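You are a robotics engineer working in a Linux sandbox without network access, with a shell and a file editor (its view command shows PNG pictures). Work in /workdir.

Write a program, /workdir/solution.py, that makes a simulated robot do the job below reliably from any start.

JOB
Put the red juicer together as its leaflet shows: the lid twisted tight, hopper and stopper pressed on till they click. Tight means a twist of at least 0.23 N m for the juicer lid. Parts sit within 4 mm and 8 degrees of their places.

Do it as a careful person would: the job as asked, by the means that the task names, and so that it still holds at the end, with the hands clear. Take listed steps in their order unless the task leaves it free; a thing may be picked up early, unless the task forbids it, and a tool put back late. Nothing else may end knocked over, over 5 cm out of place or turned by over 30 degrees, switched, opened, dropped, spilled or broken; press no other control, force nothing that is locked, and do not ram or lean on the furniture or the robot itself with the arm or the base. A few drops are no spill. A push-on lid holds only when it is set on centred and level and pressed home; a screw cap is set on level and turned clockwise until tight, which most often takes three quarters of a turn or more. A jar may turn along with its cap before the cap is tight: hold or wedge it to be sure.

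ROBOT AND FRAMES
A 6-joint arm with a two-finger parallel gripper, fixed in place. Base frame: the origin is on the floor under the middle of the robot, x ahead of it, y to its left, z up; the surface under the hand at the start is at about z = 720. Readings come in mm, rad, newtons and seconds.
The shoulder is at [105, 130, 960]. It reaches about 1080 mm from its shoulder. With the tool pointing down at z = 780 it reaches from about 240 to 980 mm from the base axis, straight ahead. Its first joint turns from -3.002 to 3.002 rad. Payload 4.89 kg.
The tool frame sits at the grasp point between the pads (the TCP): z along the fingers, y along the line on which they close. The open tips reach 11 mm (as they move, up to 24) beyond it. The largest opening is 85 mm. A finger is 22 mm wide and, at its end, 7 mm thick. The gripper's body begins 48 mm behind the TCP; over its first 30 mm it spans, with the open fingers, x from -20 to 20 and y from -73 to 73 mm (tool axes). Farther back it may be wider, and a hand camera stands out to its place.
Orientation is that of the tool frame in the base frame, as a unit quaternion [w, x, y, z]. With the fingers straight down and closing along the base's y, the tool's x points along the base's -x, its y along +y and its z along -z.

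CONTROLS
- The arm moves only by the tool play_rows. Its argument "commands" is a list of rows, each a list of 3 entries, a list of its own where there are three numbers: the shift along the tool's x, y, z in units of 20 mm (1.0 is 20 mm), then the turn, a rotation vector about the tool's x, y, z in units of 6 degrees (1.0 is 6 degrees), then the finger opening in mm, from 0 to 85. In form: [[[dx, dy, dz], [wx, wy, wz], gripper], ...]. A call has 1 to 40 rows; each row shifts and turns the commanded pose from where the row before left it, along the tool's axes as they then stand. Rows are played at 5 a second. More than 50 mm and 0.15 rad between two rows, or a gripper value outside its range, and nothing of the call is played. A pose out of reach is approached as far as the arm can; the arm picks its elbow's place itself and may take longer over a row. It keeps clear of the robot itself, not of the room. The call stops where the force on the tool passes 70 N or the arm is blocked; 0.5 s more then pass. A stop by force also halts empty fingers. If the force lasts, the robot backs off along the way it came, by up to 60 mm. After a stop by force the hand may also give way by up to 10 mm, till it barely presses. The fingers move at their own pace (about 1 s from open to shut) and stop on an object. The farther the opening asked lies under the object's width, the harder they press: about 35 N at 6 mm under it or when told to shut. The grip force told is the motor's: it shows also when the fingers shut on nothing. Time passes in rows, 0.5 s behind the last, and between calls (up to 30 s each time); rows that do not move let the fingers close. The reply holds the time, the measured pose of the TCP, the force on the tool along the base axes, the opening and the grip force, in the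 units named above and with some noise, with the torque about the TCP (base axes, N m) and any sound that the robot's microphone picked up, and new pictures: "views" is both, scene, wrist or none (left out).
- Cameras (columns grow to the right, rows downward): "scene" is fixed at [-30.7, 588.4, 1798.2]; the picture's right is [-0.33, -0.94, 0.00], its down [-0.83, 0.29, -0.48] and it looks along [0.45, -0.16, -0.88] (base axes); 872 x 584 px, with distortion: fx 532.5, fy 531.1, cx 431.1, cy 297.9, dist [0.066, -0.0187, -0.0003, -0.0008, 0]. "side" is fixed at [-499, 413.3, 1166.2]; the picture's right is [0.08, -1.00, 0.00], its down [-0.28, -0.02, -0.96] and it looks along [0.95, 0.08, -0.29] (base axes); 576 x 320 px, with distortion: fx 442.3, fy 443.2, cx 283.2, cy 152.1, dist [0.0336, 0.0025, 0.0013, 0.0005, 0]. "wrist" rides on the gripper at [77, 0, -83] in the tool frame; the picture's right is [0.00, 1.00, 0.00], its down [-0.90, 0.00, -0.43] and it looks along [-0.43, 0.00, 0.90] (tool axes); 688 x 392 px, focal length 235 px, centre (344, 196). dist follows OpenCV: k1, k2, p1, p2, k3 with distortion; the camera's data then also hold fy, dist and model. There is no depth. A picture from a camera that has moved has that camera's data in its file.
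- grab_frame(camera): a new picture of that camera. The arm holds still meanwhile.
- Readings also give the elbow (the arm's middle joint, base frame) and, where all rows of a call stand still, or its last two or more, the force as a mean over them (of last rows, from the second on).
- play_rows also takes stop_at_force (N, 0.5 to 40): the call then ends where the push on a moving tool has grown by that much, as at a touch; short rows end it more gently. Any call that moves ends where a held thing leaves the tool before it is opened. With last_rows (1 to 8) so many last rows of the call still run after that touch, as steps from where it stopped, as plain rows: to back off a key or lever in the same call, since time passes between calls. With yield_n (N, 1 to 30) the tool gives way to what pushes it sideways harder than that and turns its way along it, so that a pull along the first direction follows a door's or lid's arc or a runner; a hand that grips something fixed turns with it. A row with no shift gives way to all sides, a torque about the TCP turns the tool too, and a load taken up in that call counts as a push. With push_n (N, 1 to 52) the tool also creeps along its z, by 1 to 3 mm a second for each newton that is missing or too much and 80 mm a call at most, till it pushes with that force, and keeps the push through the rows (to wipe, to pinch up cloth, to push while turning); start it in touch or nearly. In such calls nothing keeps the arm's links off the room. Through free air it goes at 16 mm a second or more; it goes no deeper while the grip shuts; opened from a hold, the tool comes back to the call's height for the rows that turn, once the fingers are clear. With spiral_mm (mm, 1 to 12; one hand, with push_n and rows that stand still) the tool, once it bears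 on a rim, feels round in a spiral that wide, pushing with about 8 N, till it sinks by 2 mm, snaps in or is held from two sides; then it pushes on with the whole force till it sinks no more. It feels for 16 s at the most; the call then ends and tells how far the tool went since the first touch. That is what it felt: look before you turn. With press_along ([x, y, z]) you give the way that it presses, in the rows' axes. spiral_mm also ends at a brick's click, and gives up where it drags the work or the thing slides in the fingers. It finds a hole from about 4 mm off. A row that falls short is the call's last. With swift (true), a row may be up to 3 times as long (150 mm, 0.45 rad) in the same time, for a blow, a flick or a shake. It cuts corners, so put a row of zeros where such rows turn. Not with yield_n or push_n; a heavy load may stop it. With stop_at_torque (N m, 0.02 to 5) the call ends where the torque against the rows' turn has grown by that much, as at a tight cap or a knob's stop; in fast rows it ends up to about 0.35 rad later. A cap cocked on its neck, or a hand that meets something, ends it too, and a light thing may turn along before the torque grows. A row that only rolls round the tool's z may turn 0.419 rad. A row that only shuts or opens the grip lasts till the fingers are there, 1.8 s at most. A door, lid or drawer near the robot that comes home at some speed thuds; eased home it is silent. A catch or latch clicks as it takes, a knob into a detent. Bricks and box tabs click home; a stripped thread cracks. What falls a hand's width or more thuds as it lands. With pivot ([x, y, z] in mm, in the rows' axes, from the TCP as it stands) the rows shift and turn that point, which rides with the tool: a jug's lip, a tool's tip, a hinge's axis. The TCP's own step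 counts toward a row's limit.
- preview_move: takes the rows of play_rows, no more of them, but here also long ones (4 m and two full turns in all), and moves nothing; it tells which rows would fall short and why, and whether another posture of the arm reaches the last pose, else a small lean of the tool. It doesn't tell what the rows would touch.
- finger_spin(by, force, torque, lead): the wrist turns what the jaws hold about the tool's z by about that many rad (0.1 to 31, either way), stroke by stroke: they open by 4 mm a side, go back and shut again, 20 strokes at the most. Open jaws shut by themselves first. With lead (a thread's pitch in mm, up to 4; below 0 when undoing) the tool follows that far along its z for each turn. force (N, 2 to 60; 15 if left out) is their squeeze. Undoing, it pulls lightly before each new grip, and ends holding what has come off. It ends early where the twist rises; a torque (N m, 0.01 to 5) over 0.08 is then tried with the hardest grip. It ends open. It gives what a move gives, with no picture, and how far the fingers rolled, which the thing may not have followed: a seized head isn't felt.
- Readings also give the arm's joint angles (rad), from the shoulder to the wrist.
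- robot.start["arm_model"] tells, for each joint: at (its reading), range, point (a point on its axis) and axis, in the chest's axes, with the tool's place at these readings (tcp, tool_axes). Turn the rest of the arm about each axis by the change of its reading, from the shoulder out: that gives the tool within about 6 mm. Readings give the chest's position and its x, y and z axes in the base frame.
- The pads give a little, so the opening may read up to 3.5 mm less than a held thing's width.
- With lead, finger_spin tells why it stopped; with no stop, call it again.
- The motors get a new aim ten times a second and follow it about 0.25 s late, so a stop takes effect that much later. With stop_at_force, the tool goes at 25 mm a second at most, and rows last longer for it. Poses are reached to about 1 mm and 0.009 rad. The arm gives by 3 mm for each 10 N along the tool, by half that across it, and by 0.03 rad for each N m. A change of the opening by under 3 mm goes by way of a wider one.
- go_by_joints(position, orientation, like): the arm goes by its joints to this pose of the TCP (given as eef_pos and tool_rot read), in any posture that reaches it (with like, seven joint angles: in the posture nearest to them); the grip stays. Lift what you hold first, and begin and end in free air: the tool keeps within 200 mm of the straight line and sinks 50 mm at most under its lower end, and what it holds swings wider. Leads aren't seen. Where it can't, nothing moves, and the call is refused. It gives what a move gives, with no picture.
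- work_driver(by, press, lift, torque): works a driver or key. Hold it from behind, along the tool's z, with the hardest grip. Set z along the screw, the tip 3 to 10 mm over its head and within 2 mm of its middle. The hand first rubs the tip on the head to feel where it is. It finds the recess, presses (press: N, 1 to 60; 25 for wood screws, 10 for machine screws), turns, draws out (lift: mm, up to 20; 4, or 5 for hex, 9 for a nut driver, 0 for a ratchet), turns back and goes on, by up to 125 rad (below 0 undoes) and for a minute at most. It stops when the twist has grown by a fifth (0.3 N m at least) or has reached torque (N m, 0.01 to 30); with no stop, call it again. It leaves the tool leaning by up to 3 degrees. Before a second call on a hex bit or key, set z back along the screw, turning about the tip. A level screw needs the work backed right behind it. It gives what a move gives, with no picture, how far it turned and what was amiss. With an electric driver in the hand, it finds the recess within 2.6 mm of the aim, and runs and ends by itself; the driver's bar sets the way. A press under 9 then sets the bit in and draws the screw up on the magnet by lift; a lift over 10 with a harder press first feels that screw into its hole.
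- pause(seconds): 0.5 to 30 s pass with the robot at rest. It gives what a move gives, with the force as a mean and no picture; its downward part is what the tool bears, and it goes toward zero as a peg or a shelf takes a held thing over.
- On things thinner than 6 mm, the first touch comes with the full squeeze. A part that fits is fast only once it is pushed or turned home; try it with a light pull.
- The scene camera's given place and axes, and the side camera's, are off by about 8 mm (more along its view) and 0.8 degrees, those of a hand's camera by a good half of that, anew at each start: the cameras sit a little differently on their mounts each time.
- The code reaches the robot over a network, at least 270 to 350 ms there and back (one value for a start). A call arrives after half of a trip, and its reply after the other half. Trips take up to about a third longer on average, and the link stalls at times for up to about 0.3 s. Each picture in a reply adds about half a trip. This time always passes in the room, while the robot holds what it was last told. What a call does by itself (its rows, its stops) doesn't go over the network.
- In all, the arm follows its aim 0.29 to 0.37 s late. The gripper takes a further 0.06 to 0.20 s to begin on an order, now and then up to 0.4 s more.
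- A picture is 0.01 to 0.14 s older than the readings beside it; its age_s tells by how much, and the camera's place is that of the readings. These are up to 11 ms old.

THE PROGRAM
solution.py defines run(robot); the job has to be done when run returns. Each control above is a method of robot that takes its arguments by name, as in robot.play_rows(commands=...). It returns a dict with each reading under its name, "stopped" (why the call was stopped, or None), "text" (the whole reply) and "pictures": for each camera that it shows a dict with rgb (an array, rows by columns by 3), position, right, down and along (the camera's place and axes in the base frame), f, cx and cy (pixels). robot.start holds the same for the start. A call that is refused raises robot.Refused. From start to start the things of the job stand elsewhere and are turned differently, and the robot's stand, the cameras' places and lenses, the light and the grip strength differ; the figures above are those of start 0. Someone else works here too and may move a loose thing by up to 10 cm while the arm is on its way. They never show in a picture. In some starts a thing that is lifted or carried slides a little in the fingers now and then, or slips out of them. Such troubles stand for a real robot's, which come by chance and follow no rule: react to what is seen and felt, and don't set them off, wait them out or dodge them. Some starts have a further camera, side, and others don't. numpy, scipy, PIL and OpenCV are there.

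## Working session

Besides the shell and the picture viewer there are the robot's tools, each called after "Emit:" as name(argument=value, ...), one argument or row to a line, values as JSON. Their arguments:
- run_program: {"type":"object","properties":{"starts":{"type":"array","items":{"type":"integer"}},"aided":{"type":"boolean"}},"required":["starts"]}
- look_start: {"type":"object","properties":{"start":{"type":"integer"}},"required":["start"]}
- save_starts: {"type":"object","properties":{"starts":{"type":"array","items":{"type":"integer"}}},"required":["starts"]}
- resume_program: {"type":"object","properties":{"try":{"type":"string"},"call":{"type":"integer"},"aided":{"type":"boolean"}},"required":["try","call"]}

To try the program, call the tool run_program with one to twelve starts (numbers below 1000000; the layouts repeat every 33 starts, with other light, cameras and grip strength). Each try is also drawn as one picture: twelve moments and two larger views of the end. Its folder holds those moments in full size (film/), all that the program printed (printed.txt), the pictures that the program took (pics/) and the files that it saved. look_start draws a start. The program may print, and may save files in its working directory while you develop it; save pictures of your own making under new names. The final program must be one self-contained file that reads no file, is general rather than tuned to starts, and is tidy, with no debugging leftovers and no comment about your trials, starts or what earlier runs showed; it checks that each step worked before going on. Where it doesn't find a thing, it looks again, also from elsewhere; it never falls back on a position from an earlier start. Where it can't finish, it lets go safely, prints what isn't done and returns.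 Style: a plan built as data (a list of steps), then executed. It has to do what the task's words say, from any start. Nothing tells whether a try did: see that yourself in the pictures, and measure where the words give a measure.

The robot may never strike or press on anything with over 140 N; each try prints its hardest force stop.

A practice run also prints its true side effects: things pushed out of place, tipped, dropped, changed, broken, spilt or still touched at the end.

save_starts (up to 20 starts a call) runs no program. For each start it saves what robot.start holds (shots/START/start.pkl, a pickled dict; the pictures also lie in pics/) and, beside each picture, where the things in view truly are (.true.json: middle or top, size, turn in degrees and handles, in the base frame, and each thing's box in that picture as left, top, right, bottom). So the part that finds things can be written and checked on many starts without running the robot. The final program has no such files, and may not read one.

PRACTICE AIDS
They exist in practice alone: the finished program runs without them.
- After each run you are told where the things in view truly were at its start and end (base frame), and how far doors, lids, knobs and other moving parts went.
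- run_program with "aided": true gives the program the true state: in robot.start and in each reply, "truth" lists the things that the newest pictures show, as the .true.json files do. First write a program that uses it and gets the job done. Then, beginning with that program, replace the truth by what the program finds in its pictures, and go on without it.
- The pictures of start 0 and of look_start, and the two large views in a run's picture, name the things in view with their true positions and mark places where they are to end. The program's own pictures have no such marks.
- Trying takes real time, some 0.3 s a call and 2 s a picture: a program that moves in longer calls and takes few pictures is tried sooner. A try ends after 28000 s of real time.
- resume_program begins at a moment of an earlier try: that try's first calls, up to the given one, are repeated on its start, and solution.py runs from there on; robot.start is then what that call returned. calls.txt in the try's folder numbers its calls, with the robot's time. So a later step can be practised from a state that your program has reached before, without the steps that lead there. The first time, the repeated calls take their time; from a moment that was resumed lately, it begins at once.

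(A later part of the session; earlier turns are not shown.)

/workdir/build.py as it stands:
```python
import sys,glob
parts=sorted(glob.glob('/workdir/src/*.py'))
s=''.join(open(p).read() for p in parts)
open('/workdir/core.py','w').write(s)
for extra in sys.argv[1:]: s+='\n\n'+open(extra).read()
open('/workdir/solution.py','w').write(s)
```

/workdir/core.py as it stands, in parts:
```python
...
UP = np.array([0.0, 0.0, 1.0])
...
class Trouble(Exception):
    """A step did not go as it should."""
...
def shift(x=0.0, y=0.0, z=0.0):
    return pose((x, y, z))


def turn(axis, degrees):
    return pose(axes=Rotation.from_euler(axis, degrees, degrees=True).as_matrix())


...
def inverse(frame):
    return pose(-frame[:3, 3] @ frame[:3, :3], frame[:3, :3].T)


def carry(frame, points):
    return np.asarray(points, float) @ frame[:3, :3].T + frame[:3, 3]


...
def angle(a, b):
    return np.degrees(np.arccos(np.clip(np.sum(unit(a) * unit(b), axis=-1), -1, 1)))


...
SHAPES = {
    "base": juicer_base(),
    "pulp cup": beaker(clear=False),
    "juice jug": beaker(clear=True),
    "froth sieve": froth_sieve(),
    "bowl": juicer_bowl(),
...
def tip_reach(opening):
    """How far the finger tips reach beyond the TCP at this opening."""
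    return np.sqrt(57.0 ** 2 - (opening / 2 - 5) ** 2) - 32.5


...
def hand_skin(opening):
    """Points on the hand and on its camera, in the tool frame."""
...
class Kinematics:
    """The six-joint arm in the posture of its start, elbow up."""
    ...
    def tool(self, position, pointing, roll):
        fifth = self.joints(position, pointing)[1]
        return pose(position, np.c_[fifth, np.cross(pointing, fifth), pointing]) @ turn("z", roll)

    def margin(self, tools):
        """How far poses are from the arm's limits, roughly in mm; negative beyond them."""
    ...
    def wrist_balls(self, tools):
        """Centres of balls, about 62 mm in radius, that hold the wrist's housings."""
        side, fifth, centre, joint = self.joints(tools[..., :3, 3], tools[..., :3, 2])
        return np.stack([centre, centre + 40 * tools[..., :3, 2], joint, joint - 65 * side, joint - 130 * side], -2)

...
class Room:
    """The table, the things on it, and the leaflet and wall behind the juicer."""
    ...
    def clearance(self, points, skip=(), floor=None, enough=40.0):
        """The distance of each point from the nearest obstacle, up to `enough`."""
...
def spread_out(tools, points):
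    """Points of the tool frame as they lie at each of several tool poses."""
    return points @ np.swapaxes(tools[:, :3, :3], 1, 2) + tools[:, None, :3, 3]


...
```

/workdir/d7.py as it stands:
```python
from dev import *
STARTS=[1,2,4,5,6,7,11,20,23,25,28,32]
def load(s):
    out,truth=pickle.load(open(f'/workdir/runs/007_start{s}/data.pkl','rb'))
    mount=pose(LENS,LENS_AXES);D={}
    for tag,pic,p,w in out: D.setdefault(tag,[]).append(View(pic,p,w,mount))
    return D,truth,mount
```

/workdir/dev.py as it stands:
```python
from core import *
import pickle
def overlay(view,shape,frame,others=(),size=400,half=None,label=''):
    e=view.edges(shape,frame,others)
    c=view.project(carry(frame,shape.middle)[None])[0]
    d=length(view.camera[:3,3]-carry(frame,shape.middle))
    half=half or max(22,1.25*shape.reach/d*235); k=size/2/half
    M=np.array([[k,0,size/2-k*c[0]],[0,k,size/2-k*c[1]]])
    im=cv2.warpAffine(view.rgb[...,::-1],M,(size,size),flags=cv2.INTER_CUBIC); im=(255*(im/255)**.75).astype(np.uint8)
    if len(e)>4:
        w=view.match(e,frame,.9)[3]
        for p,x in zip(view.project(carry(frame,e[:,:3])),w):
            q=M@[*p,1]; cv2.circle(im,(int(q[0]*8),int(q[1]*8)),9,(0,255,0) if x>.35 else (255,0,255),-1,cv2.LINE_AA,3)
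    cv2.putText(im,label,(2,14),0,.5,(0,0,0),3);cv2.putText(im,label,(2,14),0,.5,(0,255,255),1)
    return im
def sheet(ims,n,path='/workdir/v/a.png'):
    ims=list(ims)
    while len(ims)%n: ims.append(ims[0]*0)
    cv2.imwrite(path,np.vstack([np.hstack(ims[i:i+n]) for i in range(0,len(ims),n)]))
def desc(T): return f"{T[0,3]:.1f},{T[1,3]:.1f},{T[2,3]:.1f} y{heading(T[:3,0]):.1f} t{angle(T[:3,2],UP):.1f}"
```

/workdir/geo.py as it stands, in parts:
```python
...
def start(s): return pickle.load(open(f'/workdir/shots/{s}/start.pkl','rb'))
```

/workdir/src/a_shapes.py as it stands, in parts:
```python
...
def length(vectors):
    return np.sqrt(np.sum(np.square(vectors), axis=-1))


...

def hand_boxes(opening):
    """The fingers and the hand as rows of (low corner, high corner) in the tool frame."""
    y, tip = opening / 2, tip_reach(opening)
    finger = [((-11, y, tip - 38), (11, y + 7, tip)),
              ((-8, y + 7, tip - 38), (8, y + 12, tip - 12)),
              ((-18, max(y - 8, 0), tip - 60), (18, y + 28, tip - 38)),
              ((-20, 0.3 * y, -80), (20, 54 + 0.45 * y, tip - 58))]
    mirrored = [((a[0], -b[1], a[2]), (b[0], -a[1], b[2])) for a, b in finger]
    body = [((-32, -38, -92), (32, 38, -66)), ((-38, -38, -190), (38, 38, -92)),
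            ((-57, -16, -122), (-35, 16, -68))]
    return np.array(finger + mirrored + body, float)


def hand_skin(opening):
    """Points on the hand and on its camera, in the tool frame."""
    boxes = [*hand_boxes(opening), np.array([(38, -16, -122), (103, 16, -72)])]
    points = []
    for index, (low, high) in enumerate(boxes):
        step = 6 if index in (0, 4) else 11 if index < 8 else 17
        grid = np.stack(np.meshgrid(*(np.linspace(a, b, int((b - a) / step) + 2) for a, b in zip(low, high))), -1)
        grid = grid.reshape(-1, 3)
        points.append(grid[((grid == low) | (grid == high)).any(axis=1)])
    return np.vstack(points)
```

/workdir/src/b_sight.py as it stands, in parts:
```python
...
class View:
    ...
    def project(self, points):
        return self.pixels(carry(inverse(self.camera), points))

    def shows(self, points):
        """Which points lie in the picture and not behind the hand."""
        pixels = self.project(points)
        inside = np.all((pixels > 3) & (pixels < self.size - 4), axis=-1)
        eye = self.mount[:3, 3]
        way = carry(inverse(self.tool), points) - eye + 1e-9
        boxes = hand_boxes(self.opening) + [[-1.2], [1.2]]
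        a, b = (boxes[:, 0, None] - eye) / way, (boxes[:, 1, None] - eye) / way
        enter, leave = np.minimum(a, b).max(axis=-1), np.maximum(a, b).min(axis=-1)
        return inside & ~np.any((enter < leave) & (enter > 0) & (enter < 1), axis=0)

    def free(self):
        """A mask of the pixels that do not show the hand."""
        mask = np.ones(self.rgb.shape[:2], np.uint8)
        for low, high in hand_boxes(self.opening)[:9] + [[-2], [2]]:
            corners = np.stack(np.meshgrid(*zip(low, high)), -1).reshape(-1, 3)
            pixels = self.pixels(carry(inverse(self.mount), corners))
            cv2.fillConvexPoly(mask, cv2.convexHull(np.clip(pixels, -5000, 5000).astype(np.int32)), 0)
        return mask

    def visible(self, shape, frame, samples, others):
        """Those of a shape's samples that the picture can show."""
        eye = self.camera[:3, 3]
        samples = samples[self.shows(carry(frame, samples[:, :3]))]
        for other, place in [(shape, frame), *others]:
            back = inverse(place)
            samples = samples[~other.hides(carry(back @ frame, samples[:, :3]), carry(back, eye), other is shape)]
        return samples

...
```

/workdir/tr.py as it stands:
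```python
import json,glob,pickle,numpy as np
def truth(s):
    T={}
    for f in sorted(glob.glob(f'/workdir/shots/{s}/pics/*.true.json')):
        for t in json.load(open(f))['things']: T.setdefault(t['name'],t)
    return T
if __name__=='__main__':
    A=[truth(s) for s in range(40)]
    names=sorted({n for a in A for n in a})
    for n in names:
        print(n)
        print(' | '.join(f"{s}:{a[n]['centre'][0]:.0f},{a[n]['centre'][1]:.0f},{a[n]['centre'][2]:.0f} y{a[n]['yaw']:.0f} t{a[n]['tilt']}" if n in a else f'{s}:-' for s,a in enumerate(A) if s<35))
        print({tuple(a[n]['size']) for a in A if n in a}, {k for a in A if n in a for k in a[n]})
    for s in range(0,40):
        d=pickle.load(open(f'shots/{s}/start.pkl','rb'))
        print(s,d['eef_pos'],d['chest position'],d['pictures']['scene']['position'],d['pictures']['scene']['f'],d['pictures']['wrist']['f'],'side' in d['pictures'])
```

Emit:
run_program(
  starts=[0],
)

```text
start 0: the program ran to its end; ended at 57 s after 38 calls; force stops 0; side effects: none; picture: runs/008_start0/film.png
truly, at the start (base frame, mm): juice jug middle [598.0, 168.0, 772.0], turned 120.0 degrees; pulp cup middle [664.0, 32.0, 772.0], turned -67.0 degrees; froth sieve middle [409.0, 267.0, 738.0], turned 20.0 degrees; juicer bowl middle [400.0, 665.0, 762.0], turned -45.0 degrees; hub seal middle [762.0, 366.0, 733.0], turned 41.0 degrees; wiper frame middle [165.0, 616.0, 754.0], turned -132.0 degrees; strainer cone middle [877.0, 317.0, 762.0], turned 128.0 degrees; juicer auger middle [470.0, 181.0, 758.0], turned 127.0 degrees; food pusher middle [368.0, 358.0, 772.0], turned -3.0 degrees; juicer lid middle [293.0, 500.0, 770.0], turned 73.0 degrees; feed hopper middle [999.0, 165.0, 747.0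], turned 130.0 degrees; drip stopper middle [780.0, 69.0, 739.0], turned 14.0 degrees
truly, at the end (base frame, mm): juice jug middle [598.0, 168.0, 772.0], turned 120.0 degrees; pulp cup middle [664.0, 32.0, 772.0], turned -67.0 degrees; froth sieve middle [409.0, 267.0, 738.0], turned 20.0 degrees; juicer bowl middle [400.0, 665.0, 762.0], turned -45.0 degrees; hub seal middle [762.0, 366.0, 733.0], turned 41.0 degrees; wiper frame middle [165.0, 616.0, 754.0], turned -132.0 degrees; strainer cone middle [877.0, 317.0, 762.0], turned 128.0 degrees; juicer auger middle [470.0, 181.0, 758.0], turned 127.0 degrees; food pusher middle [368.0, 358.0, 772.0], turned -3.0 degrees; juicer lid middle [293.0, 500.0, 770.0], turned 73.0 degrees; feed hopper middle [999.0, 165.0, 747.0], turned 130.0 degrees; drip stopper middle [780.0, 69.0, 739.0], turned 14.0 degrees; packing ring middle [547.0, 235.0, 733.0], turned 135.0 degrees; juicer base middle [571.0, 402.0, 815.0], turned -45.0 degrees; oak board middle [540.0, 384.0, 724.0], turned -45.0 degrees
hold 3.3 [0.4, -0.3, 1.4] [0.2, -0.0, 0.1]
hold 4.8 [0.4, -0.3, 1.4] [0.2, -0.0, 0.1]
x.3 6.3 [0.1, -0.3, 1.4] [0.2, -0.0, 0.1]
x.3 7.8 [0.0, 1.0, 0.4] [0.2, -0.0, 0.1]
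x.3 9.2 [0.6, 0.2, 0.5] [0.2, -0.0, 0.1]
x.3 10.7 [0.3, 0.2, 0.5] [0.2, -0.0, 0.1]
x.3 12.1 [1.0, 0.1, 0.6] [0.2, -0.0, 0.1]
x.3 13.5 [0.7, 0.1, 0.6] [0.2, -0.0, 0.1]
x.3 14.9 [0.8, 1.0, -0.6] [0.2, -0.0, 0.1]
x.3 16.3 [0.5, 0.9, -0.6] [0.2, -0.0, 0.1]
x-.3 17.8 [-0.1, 1.4, -0.5] [0.2, -0.0, 0.1]
x-.3 19.1 [0.3, 1.4, -0.6] [0.2, -0.0, 0.1]
x-.3 20.6 [0.1, 0.5, -0.3] [0.2, -0.0, 0.1]
x-.3 22.0 [0.4, 0.6, -0.4] [0.2, -0.0, 0.1]
x-.3 23.5 [0.6, 0.5, 0.7] [0.2, -0.0, 0.1]
z-3 24.9 [0.8, 0.5, 0.4] [0.2, -0.0, 0.1]
z-3 26.4 [0.7, 0.3, 0.6] [0.2, -0.0, 0.1]
z-3 27.8 [0.8, 0.4, 0.3] [0.2, -0.0, 0.1]
z-3 29.3 [0.6, -0.6, 0.5] [0.2, -0.0, 0.1]
z-3 30.8 [0.2, -1.6, 0.7] [0.2, -0.0, 0.1]
z-3 32.2 [0.6, -0.4, 0.6] [0.2, -0.0, 0.1]
z-15s 34.0 [0.1, -1.0, 1.4] [0.2, -0.0, 0.1]
z-15s 35.8 [0.5, -1.0, 1.0] [0.2, -0.0, 0.1]
z-15s 37.6 [1.3, -0.5, 1.3] [0.2, -0.0, 0.1]
z-15s 39.4 [0.6, -1.5, -0.2] [0.2, -0.0, 0.1]
y6 40.9 [1.8, -0.5, -0.9] [0.2, -0.0, 0.1]
y6 42.3 [1.0, 0.3, 0.1] [0.2, -0.0, 0.1]
y6 43.8 [0.0, 0.1, -0.2] [0.2, -0.0, 0.1]
y6 45.2 [0.3, 0.8, 0.0] [0.2, -0.0, 0.1]
rx.2 46.6 [1.3, 0.7, -0.1] [0.4, -0.1, 0.1]
rx.2 48.1 [0.8, -0.4, 0.0] [0.0, -0.1, 0.1]
rx.2 49.5 [0.8, -0.3, 0.0] [0.2, -0.2, 0.1]
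rx.2 51.1 [0.8, -0.2, 0.0] [-0.1, -0.2, 0.1]
rx.2 52.5 [0.0, 0.1, 0.0] [0.1, -0.2, 0.1]
z+20 54.0 [-0.3, -0.1, -0.8] [0.1, -0.2, 0.1]
z+20 55.4 [-0.2, 1.0, 1.0] [0.1, -0.2, 0.1]
z+20 56.9 [-0.1, 1.0, 0.7] [0.1, -0.2, 0.1]
t: 56.9
eef_pos: [560.8, 101.0, 1042.7]
tool_rot: [0.0, 0.206, 0.978, -0.007]
wrist_force: [-0.1, -0.1, -0.6]
torque: [-0.01, -0.01, -0.02]
gripper_width: 85.0
grasp_force: 0.1
joint angles: [-0.059, 0.037, 0.0, 1.791, 1.824, 1.585, 0.356]
elbow: [77.2, 6.2, 1385.4]
joints allow a turn about the tool's z of: [2.618, -3.316]
chest position: [-0.0, -0.1, 960.0]
chest axes: [[1.0, 0.0, 0.0], [0.0, 1.0, 0.0], [0.0, 0.0, 1.0]]
```

```bash
cd /workdir && python3 - <<'EOF'
import tr,numpy as np
from core import *
for s in range(0,33):
    T=tr.truth(s)
    if 'juicer base' in T and 'oak board' in T:
        b=T['juicer base'];B=shift(*b['centre'])@turn('z',b['yaw']);o=T['oak board']
        r=T.get('packing ring')
        K=Kinematics(__import__('pickle').load(open(f'shots/{s}/start.pkl','rb')))
        print(s,b['centre'][:2],np.round(carry(inverse(B),o['centre'])[:2]),o['size'],r and np.round(carry(inverse(B),r['centre'])[:2]), [round(float(K.margin(K.tool(np.array([*b['centre'][:2],z]),-UP,0.)))) for z in (900,1000,1060,1120)])
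EOF
cat runs/008_start0/calls.txt | head -5; ls runs/008_start0
```

```text
3 [501.0, 543.0] [-10. -35.] [980.0, 334.0, 8.0] None [186, 157, 129, 97]
5 [501.0, 614.0] [-10. -35.] [980.0, 334.0, 8.0] [ 100. -135.] [139, 105, 79, 49]
6 [642.0, 472.0] [-11. -35.] [980.0, 334.0, 8.0] [ 100. -135.] [145, 111, 85, 55]
10 [607.0, 508.0] [-10. -35.] [980.0, 334.0, 8.0] [ 100. -135.] [148, 114, 87, 57]
13 [571.0, 472.0] [-10. -34.] [980.0, 334.0, 8.0] [ 100. -134.] [186, 161, 132, 100]
14 [571.0, 472.0] [-10. -34.] [980.0, 334.0, 8.0] [ 100. -134.] [186, 161, 132, 100]
16 [536.0, 578.0] [-11. -35.] [980.0, 334.0, 8.0] [ 100. -135.] [146, 112, 85, 55]
17 [536.0, 508.0] [-10. -35.] [980.0, 334.0, 8.0] [ 100. -135.] [186, 160, 132, 100]
21 [501.0, 472.0] [-11. -35.] [980.0, 334.0, 8.0] [ 100. -135.] [186, 186, 175, 141]
22 [430.0, 543.0] [-10. -35.] [980.0, 334.0, 8.0] [ 100. -135.] [186, 186, 166, 132]
1 1.9 s play_rows
2 3.3 s play_rows
3 4.8 s play_rows
4 6.3 s play_rows
5 7.8 s play_rows
calls.txt
film
film.png
pics
printed.txt
solution.py
```

```bash
cd /workdir && cat > src/f_grips.py <<'EOF'


# ---------------------------------------------------------------- grips

@dataclass
class Grip:
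    """A way to hold a part, which can be repeated every `every` degrees round the part's axis."""

    frame: np.ndarray   # the tool's pose on the part
    width: float        # of the part between the pads
    opening: float      # of the fingers as they come and go
    approach: float     # from how far back they come
    cost: float
    every: int = 15


def grips(point, width, bite, pitches=(0, 15, 30, 45), facing=None, play=9.0, approach=45.0, cost=0.0, every=15):
    """Grips with the pads `bite` mm past a point. They close along y and point down, or are turned by `facing`."""
    level = shift(*point) @ (np.eye(4) if facing is None else facing) @ turn("y", 180)
    flips = (0, 180) if point[0] or point[1] else (0,)
    return [Grip(level @ turn("y", pitch) @ turn("z", flip) @ shift(z=bite - tip_reach(width)), width,
                 min(width + 2 * play, 85), approach, cost + 0.12 * abs(pitch), every)
            for pitch in sorted({*pitches, *(-p for p in pitches)}) for flip in flips]


BEAKER_GRIPS = grips((0, 0, 76), 58, 11, play=10, approach=50, every=180)
GRIPS = {
    "pulp cup": BEAKER_GRIPS,
    "juice jug": BEAKER_GRIPS,
    "froth sieve": grips((0, 0, 19), 58, 6, every=180),
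    "bowl": grips((0, 57.5, 57), 4, 11, (0, 15, 30), approach=50),
    "hub seal": grips((0, 0, 7), 37.4, 5, (0,), play=6) + grips((0, 0, 9), 37.4, 4, (10, 20), play=6),
    "wiper frame": grips((0, 50.9, 49), 6, 4, (0, 15, 30)),
    "strainer": grips((0, 47.5, 68), 13.5, 5, (0, 15, 30)),
    "auger": grips((0, 0, 60), 26, 7, (0, 10)) + grips((0, 0, 63), 26, 5, (20, 30), cost=1),
    "lid": grips((0, 0, 70), 46, 12, approach=50),
    "hopper": grips((0, 43, 38), 4, 9, (0, 20, 40), facing=turn("x", -45)),
    "pusher": grips((0, 0, 76), 26, 10, (0, 15, 30, 45, 60, 75, 90), approach=50),
    "stopper": grips((0, 0, 19), 18.6, 5, (0, 12, 24, 36, 48)),
}


@dataclass
class Choice:
    grip: Grip
    on_part: np.ndarray   # the tool's pose on the part
    goal: np.ndarray      # the part's pose in the end
    drop: float           # how far above that the fingers have to let go


class Chooser:
    """Chooses the grip that suits both where a part lies and where it goes."""

    def __init__(self, room, kinematics):
        self.room, self.kinematics = room, kinematics

    def costs(self, tools, grip, name, floor, way):
        """What speaks against each tool pose and the way to it; infinite where it can't be taken."""
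        costs = np.full(len(tools), np.inf)
        backed = tools @ shift(z=-grip.approach)
        lifted = shift(*way) @ tools
        margin = np.min([self.kinematics.margin(poses) for poses in (tools, backed, lifted)], axis=0)
        reached = margin > 0
        if reached.any():
            poses = np.concatenate([tools[reached], (tools + backed)[reached] / 2, backed[reached]])
            points = spread_out(poses, hand_skin(grip.opening))
            gaps = self.room.clearance(points, skip=(name,), floor=-np.inf, enough=16).min(axis=1)
            wrist = self.room.clearance(self.kinematics.wrist_balls(poses), enough=90).min(axis=1) - 66
            gap = np.minimum(gaps, wrist).reshape(3, -1).min(axis=0)
            gap[points[:reached.sum(), :, 2].min(axis=1) < floor] = 0
            costs[reached] = np.where(gap > 0.8, 24 / np.maximum(gap, 1.5) - 1.5, np.inf)
        roll = np.abs(self.kinematics.roll(tools))
        return costs + 0.2 * np.maximum(35 - margin, 0) + 0.01 * roll + 0.03 * angle(tools[:, :3, 2], -UP)

    def choose(self, name, goal, entry, avoid=()):
        shape, place = SHAPES[name], self.room.places[name]
        floor = carry(place, shape.skin)[:, 2].min() - 1
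        best, lowest = None, np.inf
        for grip in sorted(GRIPS[name], key=lambda grip: grip.cost):
            if grip.cost >= lowest:
                break
            yaws = np.arange(0, 360, grip.every)
            frames = np.array([turn("z", yaw) @ grip.frame for yaw in yaws])
            picks = self.costs(place @ frames, grip, name, floor, 40 * UP)
            for tool in avoid:
                picks += 8 * (np.abs(place @ frames - tool)[:, :3, :3].max(axis=(1, 2)) < 0.4)
            alike = (yaws[:, None] - yaws) % (shape.repeats or 1) == 0
            for drop in (0, 3, 6, 10, 15, 22, 30):
                if drop > max(entry - 3, 0) or grip.cost + picks.min() + 0.5 * drop >= lowest:
                    break
                way = (entry + 15 - drop) * UP
                places = self.costs(goal @ shift(z=drop) @ frames, grip, name, self.room.board, way)
                total = np.where(alike, picks[:, None] + places, np.inf) + grip.cost + 0.5 * drop
                i, j = np.unravel_index(total.argmin(), total.shape)
                if total[i, j] < lowest:
                    lowest = total[i, j]
                    best = Choice(grip, frames[i], goal @ turn("z", yaws[j] - yaws[i]), drop)
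        if best is None:
            raise Trouble(f"no grip on the {name} suits both where it lies and its place")
        return best
EOF
cat > t3.py <<'EOF'
from d7 import *
import time,sys
res=pickle.load(open('fit7.pkl','rb'))
K=Kinematics(pickle.load(open('shots/0/start.pkl','rb')))
SEATS=[('pulp cup','base',(-115,0,8),5),('juice jug','base',(115,0,8),5),('froth sieve','juice jug',(0,0,74),14),('bowl','base',(0,0,135),40),('hub seal','bowl',(0,0,4),12),('wiper frame','bowl',(0,0,4),64),('strainer','bowl',(0,0,4),64),('auger','bowl',(0,0,4),75),('lid','bowl',(0,0,54),14),('hopper','lid',(0,0,71),14),('pusher','hopper',(0,0,-33),52),('stopper','bowl',(97.3,0,9),9)]
for s in map(int,sys.argv[1:]):
    K=Kinematics(pickle.load(open(f'shots/{s}/start.pkl','rb')))
    room=Room();room.places=dict(res[s][1]);ch=Chooser(room,K);out=''
    for n,on,seat,entry in SEATS:
        goal=room.places[on]@shift(*seat);t=time.time()
        if n in room.places:
            try:
                c=ch.choose(n,goal,entry)
                a=room.places[n]@c.on_part;b=c.goal@c.on_part
                out+=f" {n[:6]}:p{angle(c.on_part[:3,2],-UP):.0f},d{c.drop},r{K.roll(a):.0f}>{K.roll(b):.0f},{time.time()-t:.0f}s"
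            except Trouble as e: out+=f' {n}:NONE'
        room.places[n]=goal
    print(s,out)
EOF
python3 build.py && time python3 t3.py 1 2 4 5 6 7 11 20 23 25 28 32
```

```text
1  pulp c:p0,d0,r-32>94,0s juice :p0,d0,r-8>-104,0s froth :p0,d0,r-14>76,0s bowl:p0,d0,r-30>127,0s hub seal:NONE wiper :p0,d0,r-0>-1,1s strain:p0,d0,r7>-1,1s auger:p0,d0,r-2>-5,0s lid:p0,d0,r-2>-5,0s hopper:p45,d0,r35>10,0s pusher:p0,d3,r-3>-5,0s stoppe:p36,d0,r-82>62,0s
2  pulp c:p0,d0,r78>94,0s juice :p0,d0,r62>-105,0s froth :p0,d0,r-52>75,0s bowl:p0,d0,r7>-16,0s hub seal:NONE wiper :p0,d0,r25>6,1s strain:p0,d0,r67>6,1s auger:p0,d0,r-6>-5,0s lid:p0,d0,r7>-5,0s hopper:p45,d0,r4>-2,0s stoppe:p12,d0,r-6>-108,1s
4  pulp c:p0,d0,r-42>82,0s juice :p0,d0,r14>-118,0s froth :p0,d0,r34>62,0s bowl:p0,d0,r13>-14,0s hub seal:NONE wiper :p0,d0,r5>1,1s strain:p0,d0,r29>7,1s auger:p0,d0,r1>-4,0s lid:p0,d0,r1>-4,0s hopper:p45,d0,r32>6,0s pusher:p0,d3,r-5>-4,0s stoppe:p12,d0,r7>-122,1s
5  pulp c:p0,d0,r73>98,0s juice :p0,d0,r-11>-100,0s froth :p0,d0,r-26>80,0s bowl:p0,d0,r47>25,0s hub seal:NONE wiper :p15,d0,r12>-5,1s strain:p0,d0,r-1>-5,1s auger:p0,d0,r0>-1,0s lid:p0,d0,r2>-1,0s hopper:p45,d0,r23>-6,0s stoppe:p12,d0,r-3>-103,1s
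6  pulp c:p0,d0,r-62>83,0s juice :p15,d0,r-24>-120,0s froth :p0,d0,r13>66,0s bowl:p0,d0,r11>-12,0s hub seal:NONE wiper :p0,d0,r4>3,1s strain:p30,d0,r1>-5,0s auger:p0,d0,r3>-1,0s lid:p0,d0,r-0>-1,0s hopper:p45,d0,r-82>2,0s pusher:p0,d3,r-14>-1,0s stoppe:p12,d0,r-6>-117,1s
7  pulp c:p0,d0,r-40>94,0s juice :p0,d0,r-7>-105,0s froth :p0,d0,r88>75,0s bowl:p0,d0,r6>-16,0s hub seal:NONE wiper :p0,d0,r-3>-1,1s strain:p0,d0,r1>14,1s auger:p0,d0,r-2>-5,0s lid:p0,d0,r5>-5,0s hopper:p45,d0,r-3>-2,0s pusher:p30,d6,r60>43,1s stoppe:p12,d0,r6>-108,1s
11  pulp c:p0,d0,r-61>82,0s juice :p0,d0,r28>-116,0s froth :p0,d0,r42>64,0s bowl:p0,d0,r12>-13,0s hub seal:NONE wiper :p0,d0,r-1>2,1s strain:p30,d0,r-4>-7,1s auger:p0,d0,r2>-3,0s lid:p0,d0,r5>-3,0s hopper:p45,d0,r11>-10,0s stoppe:p12,d0,r6>-119,1s
20  pulp cup:NONE juice :p0,d0,r50>-113,0s froth :p0,d0,r55>67,0s bowl:p0,d0,r18>-4,0s hub seal:NONE wiper :p0,d0,r3>-4,1s strain:p0,d0,r15>-4,0s auger:p0,d0,r3>-0,0s lid:p0,d0,r-2>-0,0s hopper:p45,d0,r21>-3,0s stopper:NONE
23  pulp c:p0,d0,r-54>94,0s juice :p0,d0,r32>-104,0s froth :p0,d0,r23>76,0s bowl:p0,d0,r28>6,0s hub seal:NONE wiper :p0,d0,r0>6,1s strain:p0,d0,r-7>7,1s auger:p0,d0,r1>-5,0s lid:p0,d0,r5>-5,0s hopper:p45,d0,r-8>-4,0s stoppe:p12,d0,r4>-107,1s
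25  pulp c:p0,d0,r88>98,0s juice :p0,d0,r-12>-100,0s froth :p0,d0,r86>80,0s bowl:p0,d0,r2>-20,0s hub seal:NONE wiper :p0,d0,r9>-5,1s strain:p0,d0,r-0>3,1s auger:p0,d0,r-1>-1,0s lid:p0,d0,r-3>-1,0s hopper:p45,d0,r-2>3,0s stoppe:p12,d0,r3>-104,1s
28  pulp c:p30,d0,r44>97,0s juice :p0,d0,r-13>-111,0s froth :p0,d0,r57>69,0s bowl:p0,d0,r6>-17,0s hub seal:NONE wiper :p0,d0,r5>-2,1s strain:p30,d0,r-2>-1,1s auger:p0,d0,r-1>2,0s lid:p0,d0,r2>2,0s hopper:p45,d0,r-0>-1,0s pusher:p0,d3,r-4>2,0s stoppe:p12,d0,r1>-114,1s
32  pulp c:p30,d0,r-18>92,0s juice :p0,d0,r-40>-113,0s froth :p0,d0,r-5>67,0s bowl:p0,d0,r18>-5,0s hub seal:NONE wiper :p0,d0,r-0>3,1s strain:p0,d0,r-5>3,1s auger:p0,d0,r6>-0,0s lid:p0,d0,r6>-0,0s hopper:p45,d0,r71>-3,0s stoppe:p12,d0,r-7>-116,1s
real	0m41.728s
user	0m42.818s
sys	0m3.490s
```

```bash
cd /workdir && python3 - <<'EOF'
import re
p='src/a_shapes.py';s=open(p).read()
a=s.index('def hand_boxes');s=s[:a]+'''def hand_boxes(opening):
    """The pads, the fingers' links and the hand as rows of (low corner, high corner) in the tool frame."""
    y, tip = opening / 2, tip_reach(opening)
    knuckle, elbow = y + 30, 60 + 0.3 * y
    finger = [((-11, y, tip - 38), (11, y + 7, tip)),
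              ((-8, y + 7, tip - 38), (8, y + 12, tip - 12)),
              ((-19, 0.3 * y, -80), (19, y + 14, tip - 38)),
              ((-13, y, tip - 58), (13, knuckle, tip - 40)),
              ((-8, y, tip - 70), (8, (2 * knuckle + elbow) / 3, tip - 58)),
              ((-9, y, -95), (9, max(knuckle, elbow), tip - 70))]
    mirrored = [((a[0], -b[1], a[2]), (b[0], -a[1], b[2])) for a, b in finger]
    body = [((-32, -38, -92), (32, 38, -66)), ((-38, -38, -190), (38, 38, -92)),
            ((-57, -16, -122), (-35, 16, -68))]
    return np.array(finger + mirrored + body, float)


def hand_skin(opening):
    """Points on the hand and on its camera, in the tool frame."""
    points = []
    for low, high in [*hand_boxes(opening), np.array([(38, -16, -122), (103, 16, -72)])]:
        step = 6 if high[2] > 10 else 11 if high[2] > -60 else 17
        grid = np.stack(np.meshgrid(*(np.linspace(a, b, int((b - a) / step) + 2) for a, b in zip(low, high))), -1)
        grid = grid.reshape(-1, 3)
        points.append(grid[((grid == low) | (grid == high)).any(axis=1)])
    return np.vstack(points)
'''
open(p,'w').write(s)
p='src/b_sight.py';s=open(p).read()
s=s.replace("hand_boxes(self.opening)[:9]","hand_boxes(self.opening)[:-2]")
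open(p,'w').write(s)
p='src/f_grips.py';s=open(p).read()
s=s.replace('''    opening: float      # of the fingers as they come and go
''','''    opening: float      # of the fingers as they come
    release: float      # and as they go
''')
s=s.replace('''min(width + 2 * play, 85), approach,''','''width + 2 * play, width + release, approach,''')
s=s.replace('''facing=None, play=9.0, approach=45.0, cost=0.0, every=15):''','''facing=None, play=9.0, release=10.0, approach=45.0,
          cost=0.0, every=15):''')
s=s.replace('''grips((0, 0, 7), 37.4, 5, (0,), play=6) + grips((0, 0, 9), 37.4, 4, (10, 20), play=6),''','''grips((0, 0, 7), 37.4, 4.5, (0, 8), play=7, release=4),''')
s=s.replace("def costs(self, tools, grip, name, floor, way):","def costs(self, tools, grip, hand, name, floor, way):")
s=s.replace("spread_out(poses, hand_skin(grip.opening))","spread_out(poses, hand)")
s=s.replace("self.costs(place @ frames, grip, name,","self.costs(place @ frames, grip, hand_skin(grip.opening), name,")
s=s.replace("""            for drop in (0,""","""            hand = np.vstack([hand_skin(grip.width), hand_skin(grip.release)])
            for drop in (0,""")
s=s.replace("@ frames, grip, name, self.room.board","@ frames, grip, hand, name, self.room.board")
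s=s.replace("if drop > max(entry - 3, 0)","if drop > max(entry - 2, 0)")
open(p,'w').write(s)
EOF
python3 build.py && time python3 t3.py 1 20 && python3 - <<'EOF'
from d7 import *
res=pickle.load(open('fit7.pkl','rb'))
for n,T in res[20][1].items(): print(n,desc(T))
D,t,m=load(20);m[:]=res[20][0]
v=D['pulp cup'][0];w=D['stopper'][0]
sheet([(x.rgb*(.5+.5*x.free()[...,None])+(1-x.free()[...,None])*[40,0,0]).astype(np.uint8)[...,::-1] for x in (v,w)],2)
EOF
```

```text
1  pulp c:p0,d0,r-32>94,0s juice :p0,d0,r-8>-104,0s froth :p0,d10,r-14>76,0s bowl:p0,d0,r-30>127,0s hub se:p8,d10,r70>-5,1s wiper :p0,d30,r-0>-1,5s strain:p0,d10,r-0>6,2s auger:p0,d0,r-2>-5,0s lid:p0,d0,r-2>-5,0s hopper:p45,d0,r35>10,0s pusher:p0,d0,r-3>-5,0s stoppe:p36,d6,r-82>47,1s
20  pulp cup:NONE juice :p0,d0,r50>-113,0s froth :p0,d10,r55>67,0s bowl:p0,d0,r18>-4,0s hub se:p0,d10,r5>-0,1s wiper :p0,d30,r3>-4,4s strain:p0,d10,r15>-4,2s auger:p0,d0,r3>-0,0s lid:p0,d0,r-2>-0,0s hopper:p45,d0,r21>-3,0s stopper:NONE
base 676.9,507.5,727.8 y-45.0 t0.0
pulp cup 881.0,506.9,725.7 y-85.4 t8.0
juice jug 877.0,249.7,727.3 y138.2 t0.7
froth sieve 750.1,240.9,727.1 y-46.2 t2.2
bowl 503.5,772.8,727.8 y-44.7 t0.7
hub seal 616.0,255.2,718.7 y-160.0 t5.2
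wiper frame 297.6,720.7,726.4 y55.0 t0.2
strainer 938.0,114.4,727.3 y-123.8 t0.3
auger 435.7,467.1,728.5 y-144.6 t0.1
lid 415.4,635.5,727.0 y-38.2 t0.4
hopper 947.3,387.5,727.3 y32.0 t0.2
stopper 728.1,588.7,726.6 y163.8 t11.2
real	0m18.327s
user	0m31.793s
sys	0m1.350s
```

View /workdir/v/a.png

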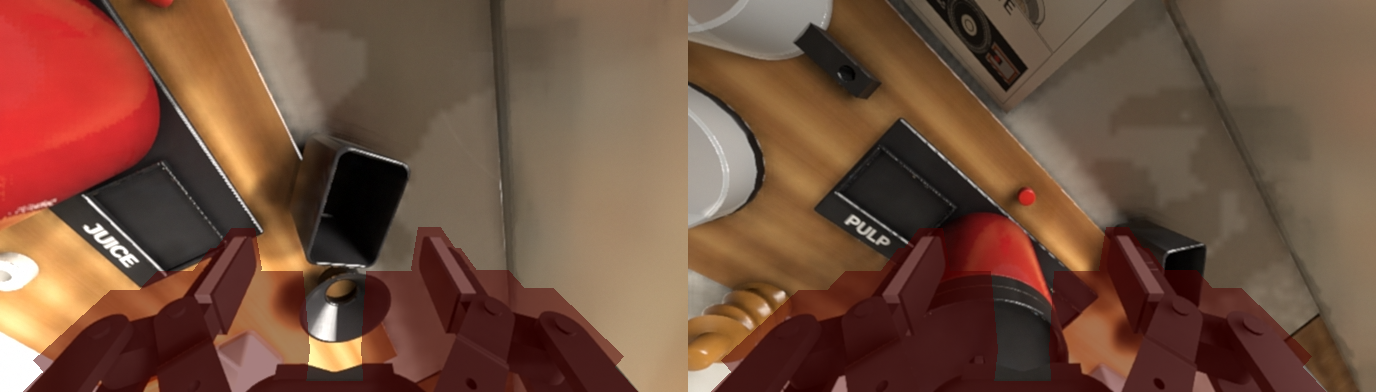

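```bash
cd /workdir && python3 - <<'EOF'
p='src/a_shapes.py';s=open(p).read()
a=s.index('def hand_boxes');s=s[:a]+'''def hand_pieces(opening):
    """The pads, the fingers' links and the hand, each as its 2 x 2 x 2 corners in the tool frame."""
    y, tip = opening / 2, tip_reach(opening)
    elbow = 62 + 0.15 * y
    links = [(11, (y, tip - 38), (y + 7, tip - 38), (y, tip), (y + 7, tip)),
             (8, (y + 7, tip - 42), (y + 14, tip - 42), (y + 7, tip - 12), (y + 11, tip - 12)),
             (13, (y + 4, tip - 52), (y + 30, tip - 56), (y + 2, tip - 38), (y + 28, tip - 44)),
             (19.5, (6, -78), (20, -82), (y + 1, tip - 41), (y + 13, tip - 42)),
             (8, (elbow - 14, -88), (elbow, -88), (y + 18, tip - 50), (y + 30.5, tip - 50)),
             (9, (30, -95), (elbow, -95), (30, -70), (elbow, -72))]
    fingers = [[(x, side * b, c) for x in (-half, half) for b, c in corners]
               for half, *corners in links for side in (-1, 1)]
    boxes = [((-32, 32), (-38, 38), (-92, -66)), ((-38, 38), (-38, 38), (-190, -92)),
             ((-57, -35), (-16, 16), (-122, -68)), ((38, 103), (-16, 16), (-122, -72))]
    body = [[(a, b, c) for a in xs for c in zs for b in ys] for xs, ys, zs in boxes]
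    return np.array(fingers + body, float).reshape(-1, 2, 2, 2, 3)


def hand_skin(opening):
    """Points on the hand and on its camera, in the tool frame."""
    points = []
    for corners in hand_pieces(opening):
        front = corners[..., 2].max()
        step = 6 if front > 10 else 11 if front > -60 else 17
        shares = [np.linspace(0, 1, int(length(np.diff(corners, axis=axis)).max() / step) + 2) for axis in range(3)]
        grid = np.einsum("ai,bj,ck,ijkn->abcn", *(np.c_[1 - share, share] for share in shares), corners)
        outside = np.ones(grid.shape[:3], bool)
        outside[1:-1, 1:-1, 1:-1] = False
        points.append(grid[outside])
    return np.vstack(points)
'''
open(p,'w').write(s)
p='src/b_sight.py';s=open(p).read()
a=s.index('    def shows(self');b=s.index('    def visible(')
s=s[:a]+'''    def free(self):
        """A mask of the pixels that show neither the hand nor the picture's border."""
        mask = np.pad(np.ones(self.size[::-1] - 8, np.uint8), 4)
        for corners in hand_pieces(self.opening)[:-3]:
            pixels = self.pixels(carry(inverse(self.mount), corners.reshape(-1, 3)))
            hull = cv2.convexHull(np.clip(pixels + 0.5, -5000, 5000).astype(np.int32))
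            cv2.fillConvexPoly(mask, hull, 0)
            cv2.polylines(mask, [hull], True, 0, 6)
        return mask

    def shows(self, points):
        """Which points lie in the picture and not behind the hand."""
        columns, rows = np.clip(self.project(points) + 0.5, 0, self.size - 1).astype(int).T
        return self.free()[rows, columns] > 0

'''+s[b:]
open(p,'w').write(s)
p='src/f_grips.py';s=open(p).read()
s=s.replace('''BEAKER_GRIPS = grips((0, 0, 76), 58, 11, play=10, approach=50, every=180)
''','''def wall_grips(height, half_length, half_width, width, bite):
    """Pinches of a box's short and long walls."""
    return (grips((half_length, 0, height), width, bite, facing=turn("z", 90), cost=4, every=180)
            + grips((0, half_width, height), width, bite, cost=4, every=180))


BEAKER_GRIPS = grips((0, 0, 76), 58, 11, play=10, approach=50, every=180) + wall_grips(77, 40.7, 27.7, 2.5, 10)
''')
s=s.replace('''grips((0, 0, 19), 58, 6, every=180),''','''grips((0, 0, 19), 58, 5, every=180) + wall_grips(19, 38.2, 25.2, 7.5, 5),''')
s=s.replace('''(0, 12, 24, 36, 48)),''','''(0, 12, 24, 36, 48), play=7, release=8),''')
s=s.replace('''            for drop in (0, 3, 6, 10, 15, 22, 30):
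''','''            for drop in (0, 2, 4, 6, 9, 12, 16, 21, 26, 32):
''')
s=s.replace('''                total = np.where(alike, picks[:, None] + places, np.inf) + grip.cost + 0.5 * drop
''','''                total = np.where(alike, picks[:, None] + 0.5 * places, np.inf) + grip.cost + 0.5 * drop
''')
s=s.replace('''yaws[j] - yaws[i]), drop)
''','''yaws[j] - yaws[i]), drop)
                if np.isfinite(places).mean() > 0.5:
                    break
''')
open(p,'w').write(s)
EOF
python3 build.py && time python3 t3.py 1 20 && python3 - <<'EOF'
from d7 import *
res=pickle.load(open('fit7.pkl','rb'))
D,t,m=load(20);m[:]=res[20][0]
v=D['pulp cup'][0]
print(len(hand_skin(85)),len(hand_skin(10)))
sheet([(255*(x.rgb/255)**.6*(.7+.3*x.free()[...,None])+(1-x.free()[...,None])*[40,0,0]).astype(np.uint8)[...,::-1] for x in (v,)],1)
EOF
```

```text
1  pulp c:p0,d0,r-32>94,0s juice :p0,d0,r-8>-104,0s froth :p0,d2,r-14>76,0s bowl:p0,d0,r-30>127,0s hub se:p8,d4,r70>-5,1s wiper :p0,d21,r-0>-1,6s strain:p0,d2,r-0>6,3s auger:p0,d0,r-2>-5,0s lid:p0,d0,r-2>-5,0s hopper:p45,d0,r35>10,0s pusher:p0,d0,r-3>-5,0s stoppe:p36,d6,r-82>47,1s
20  pulp c:p45,d0,r103>-82,0s juice :p0,d0,r50>-113,0s froth :p0,d2,r55>67,0s bowl:p0,d0,r18>-4,0s hub se:p0,d0,r5>-0,1s wiper :p0,d21,r3>-4,5s strain:p0,d2,r15>-4,2s auger:p0,d0,r3>-0,0s lid:p0,d0,r-2>-0,0s hopper:p45,d0,r21>-3,0s stopper:NONE
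1034 1150
real	0m21.352s
user	0m35.374s
sys	0m1.667s
```

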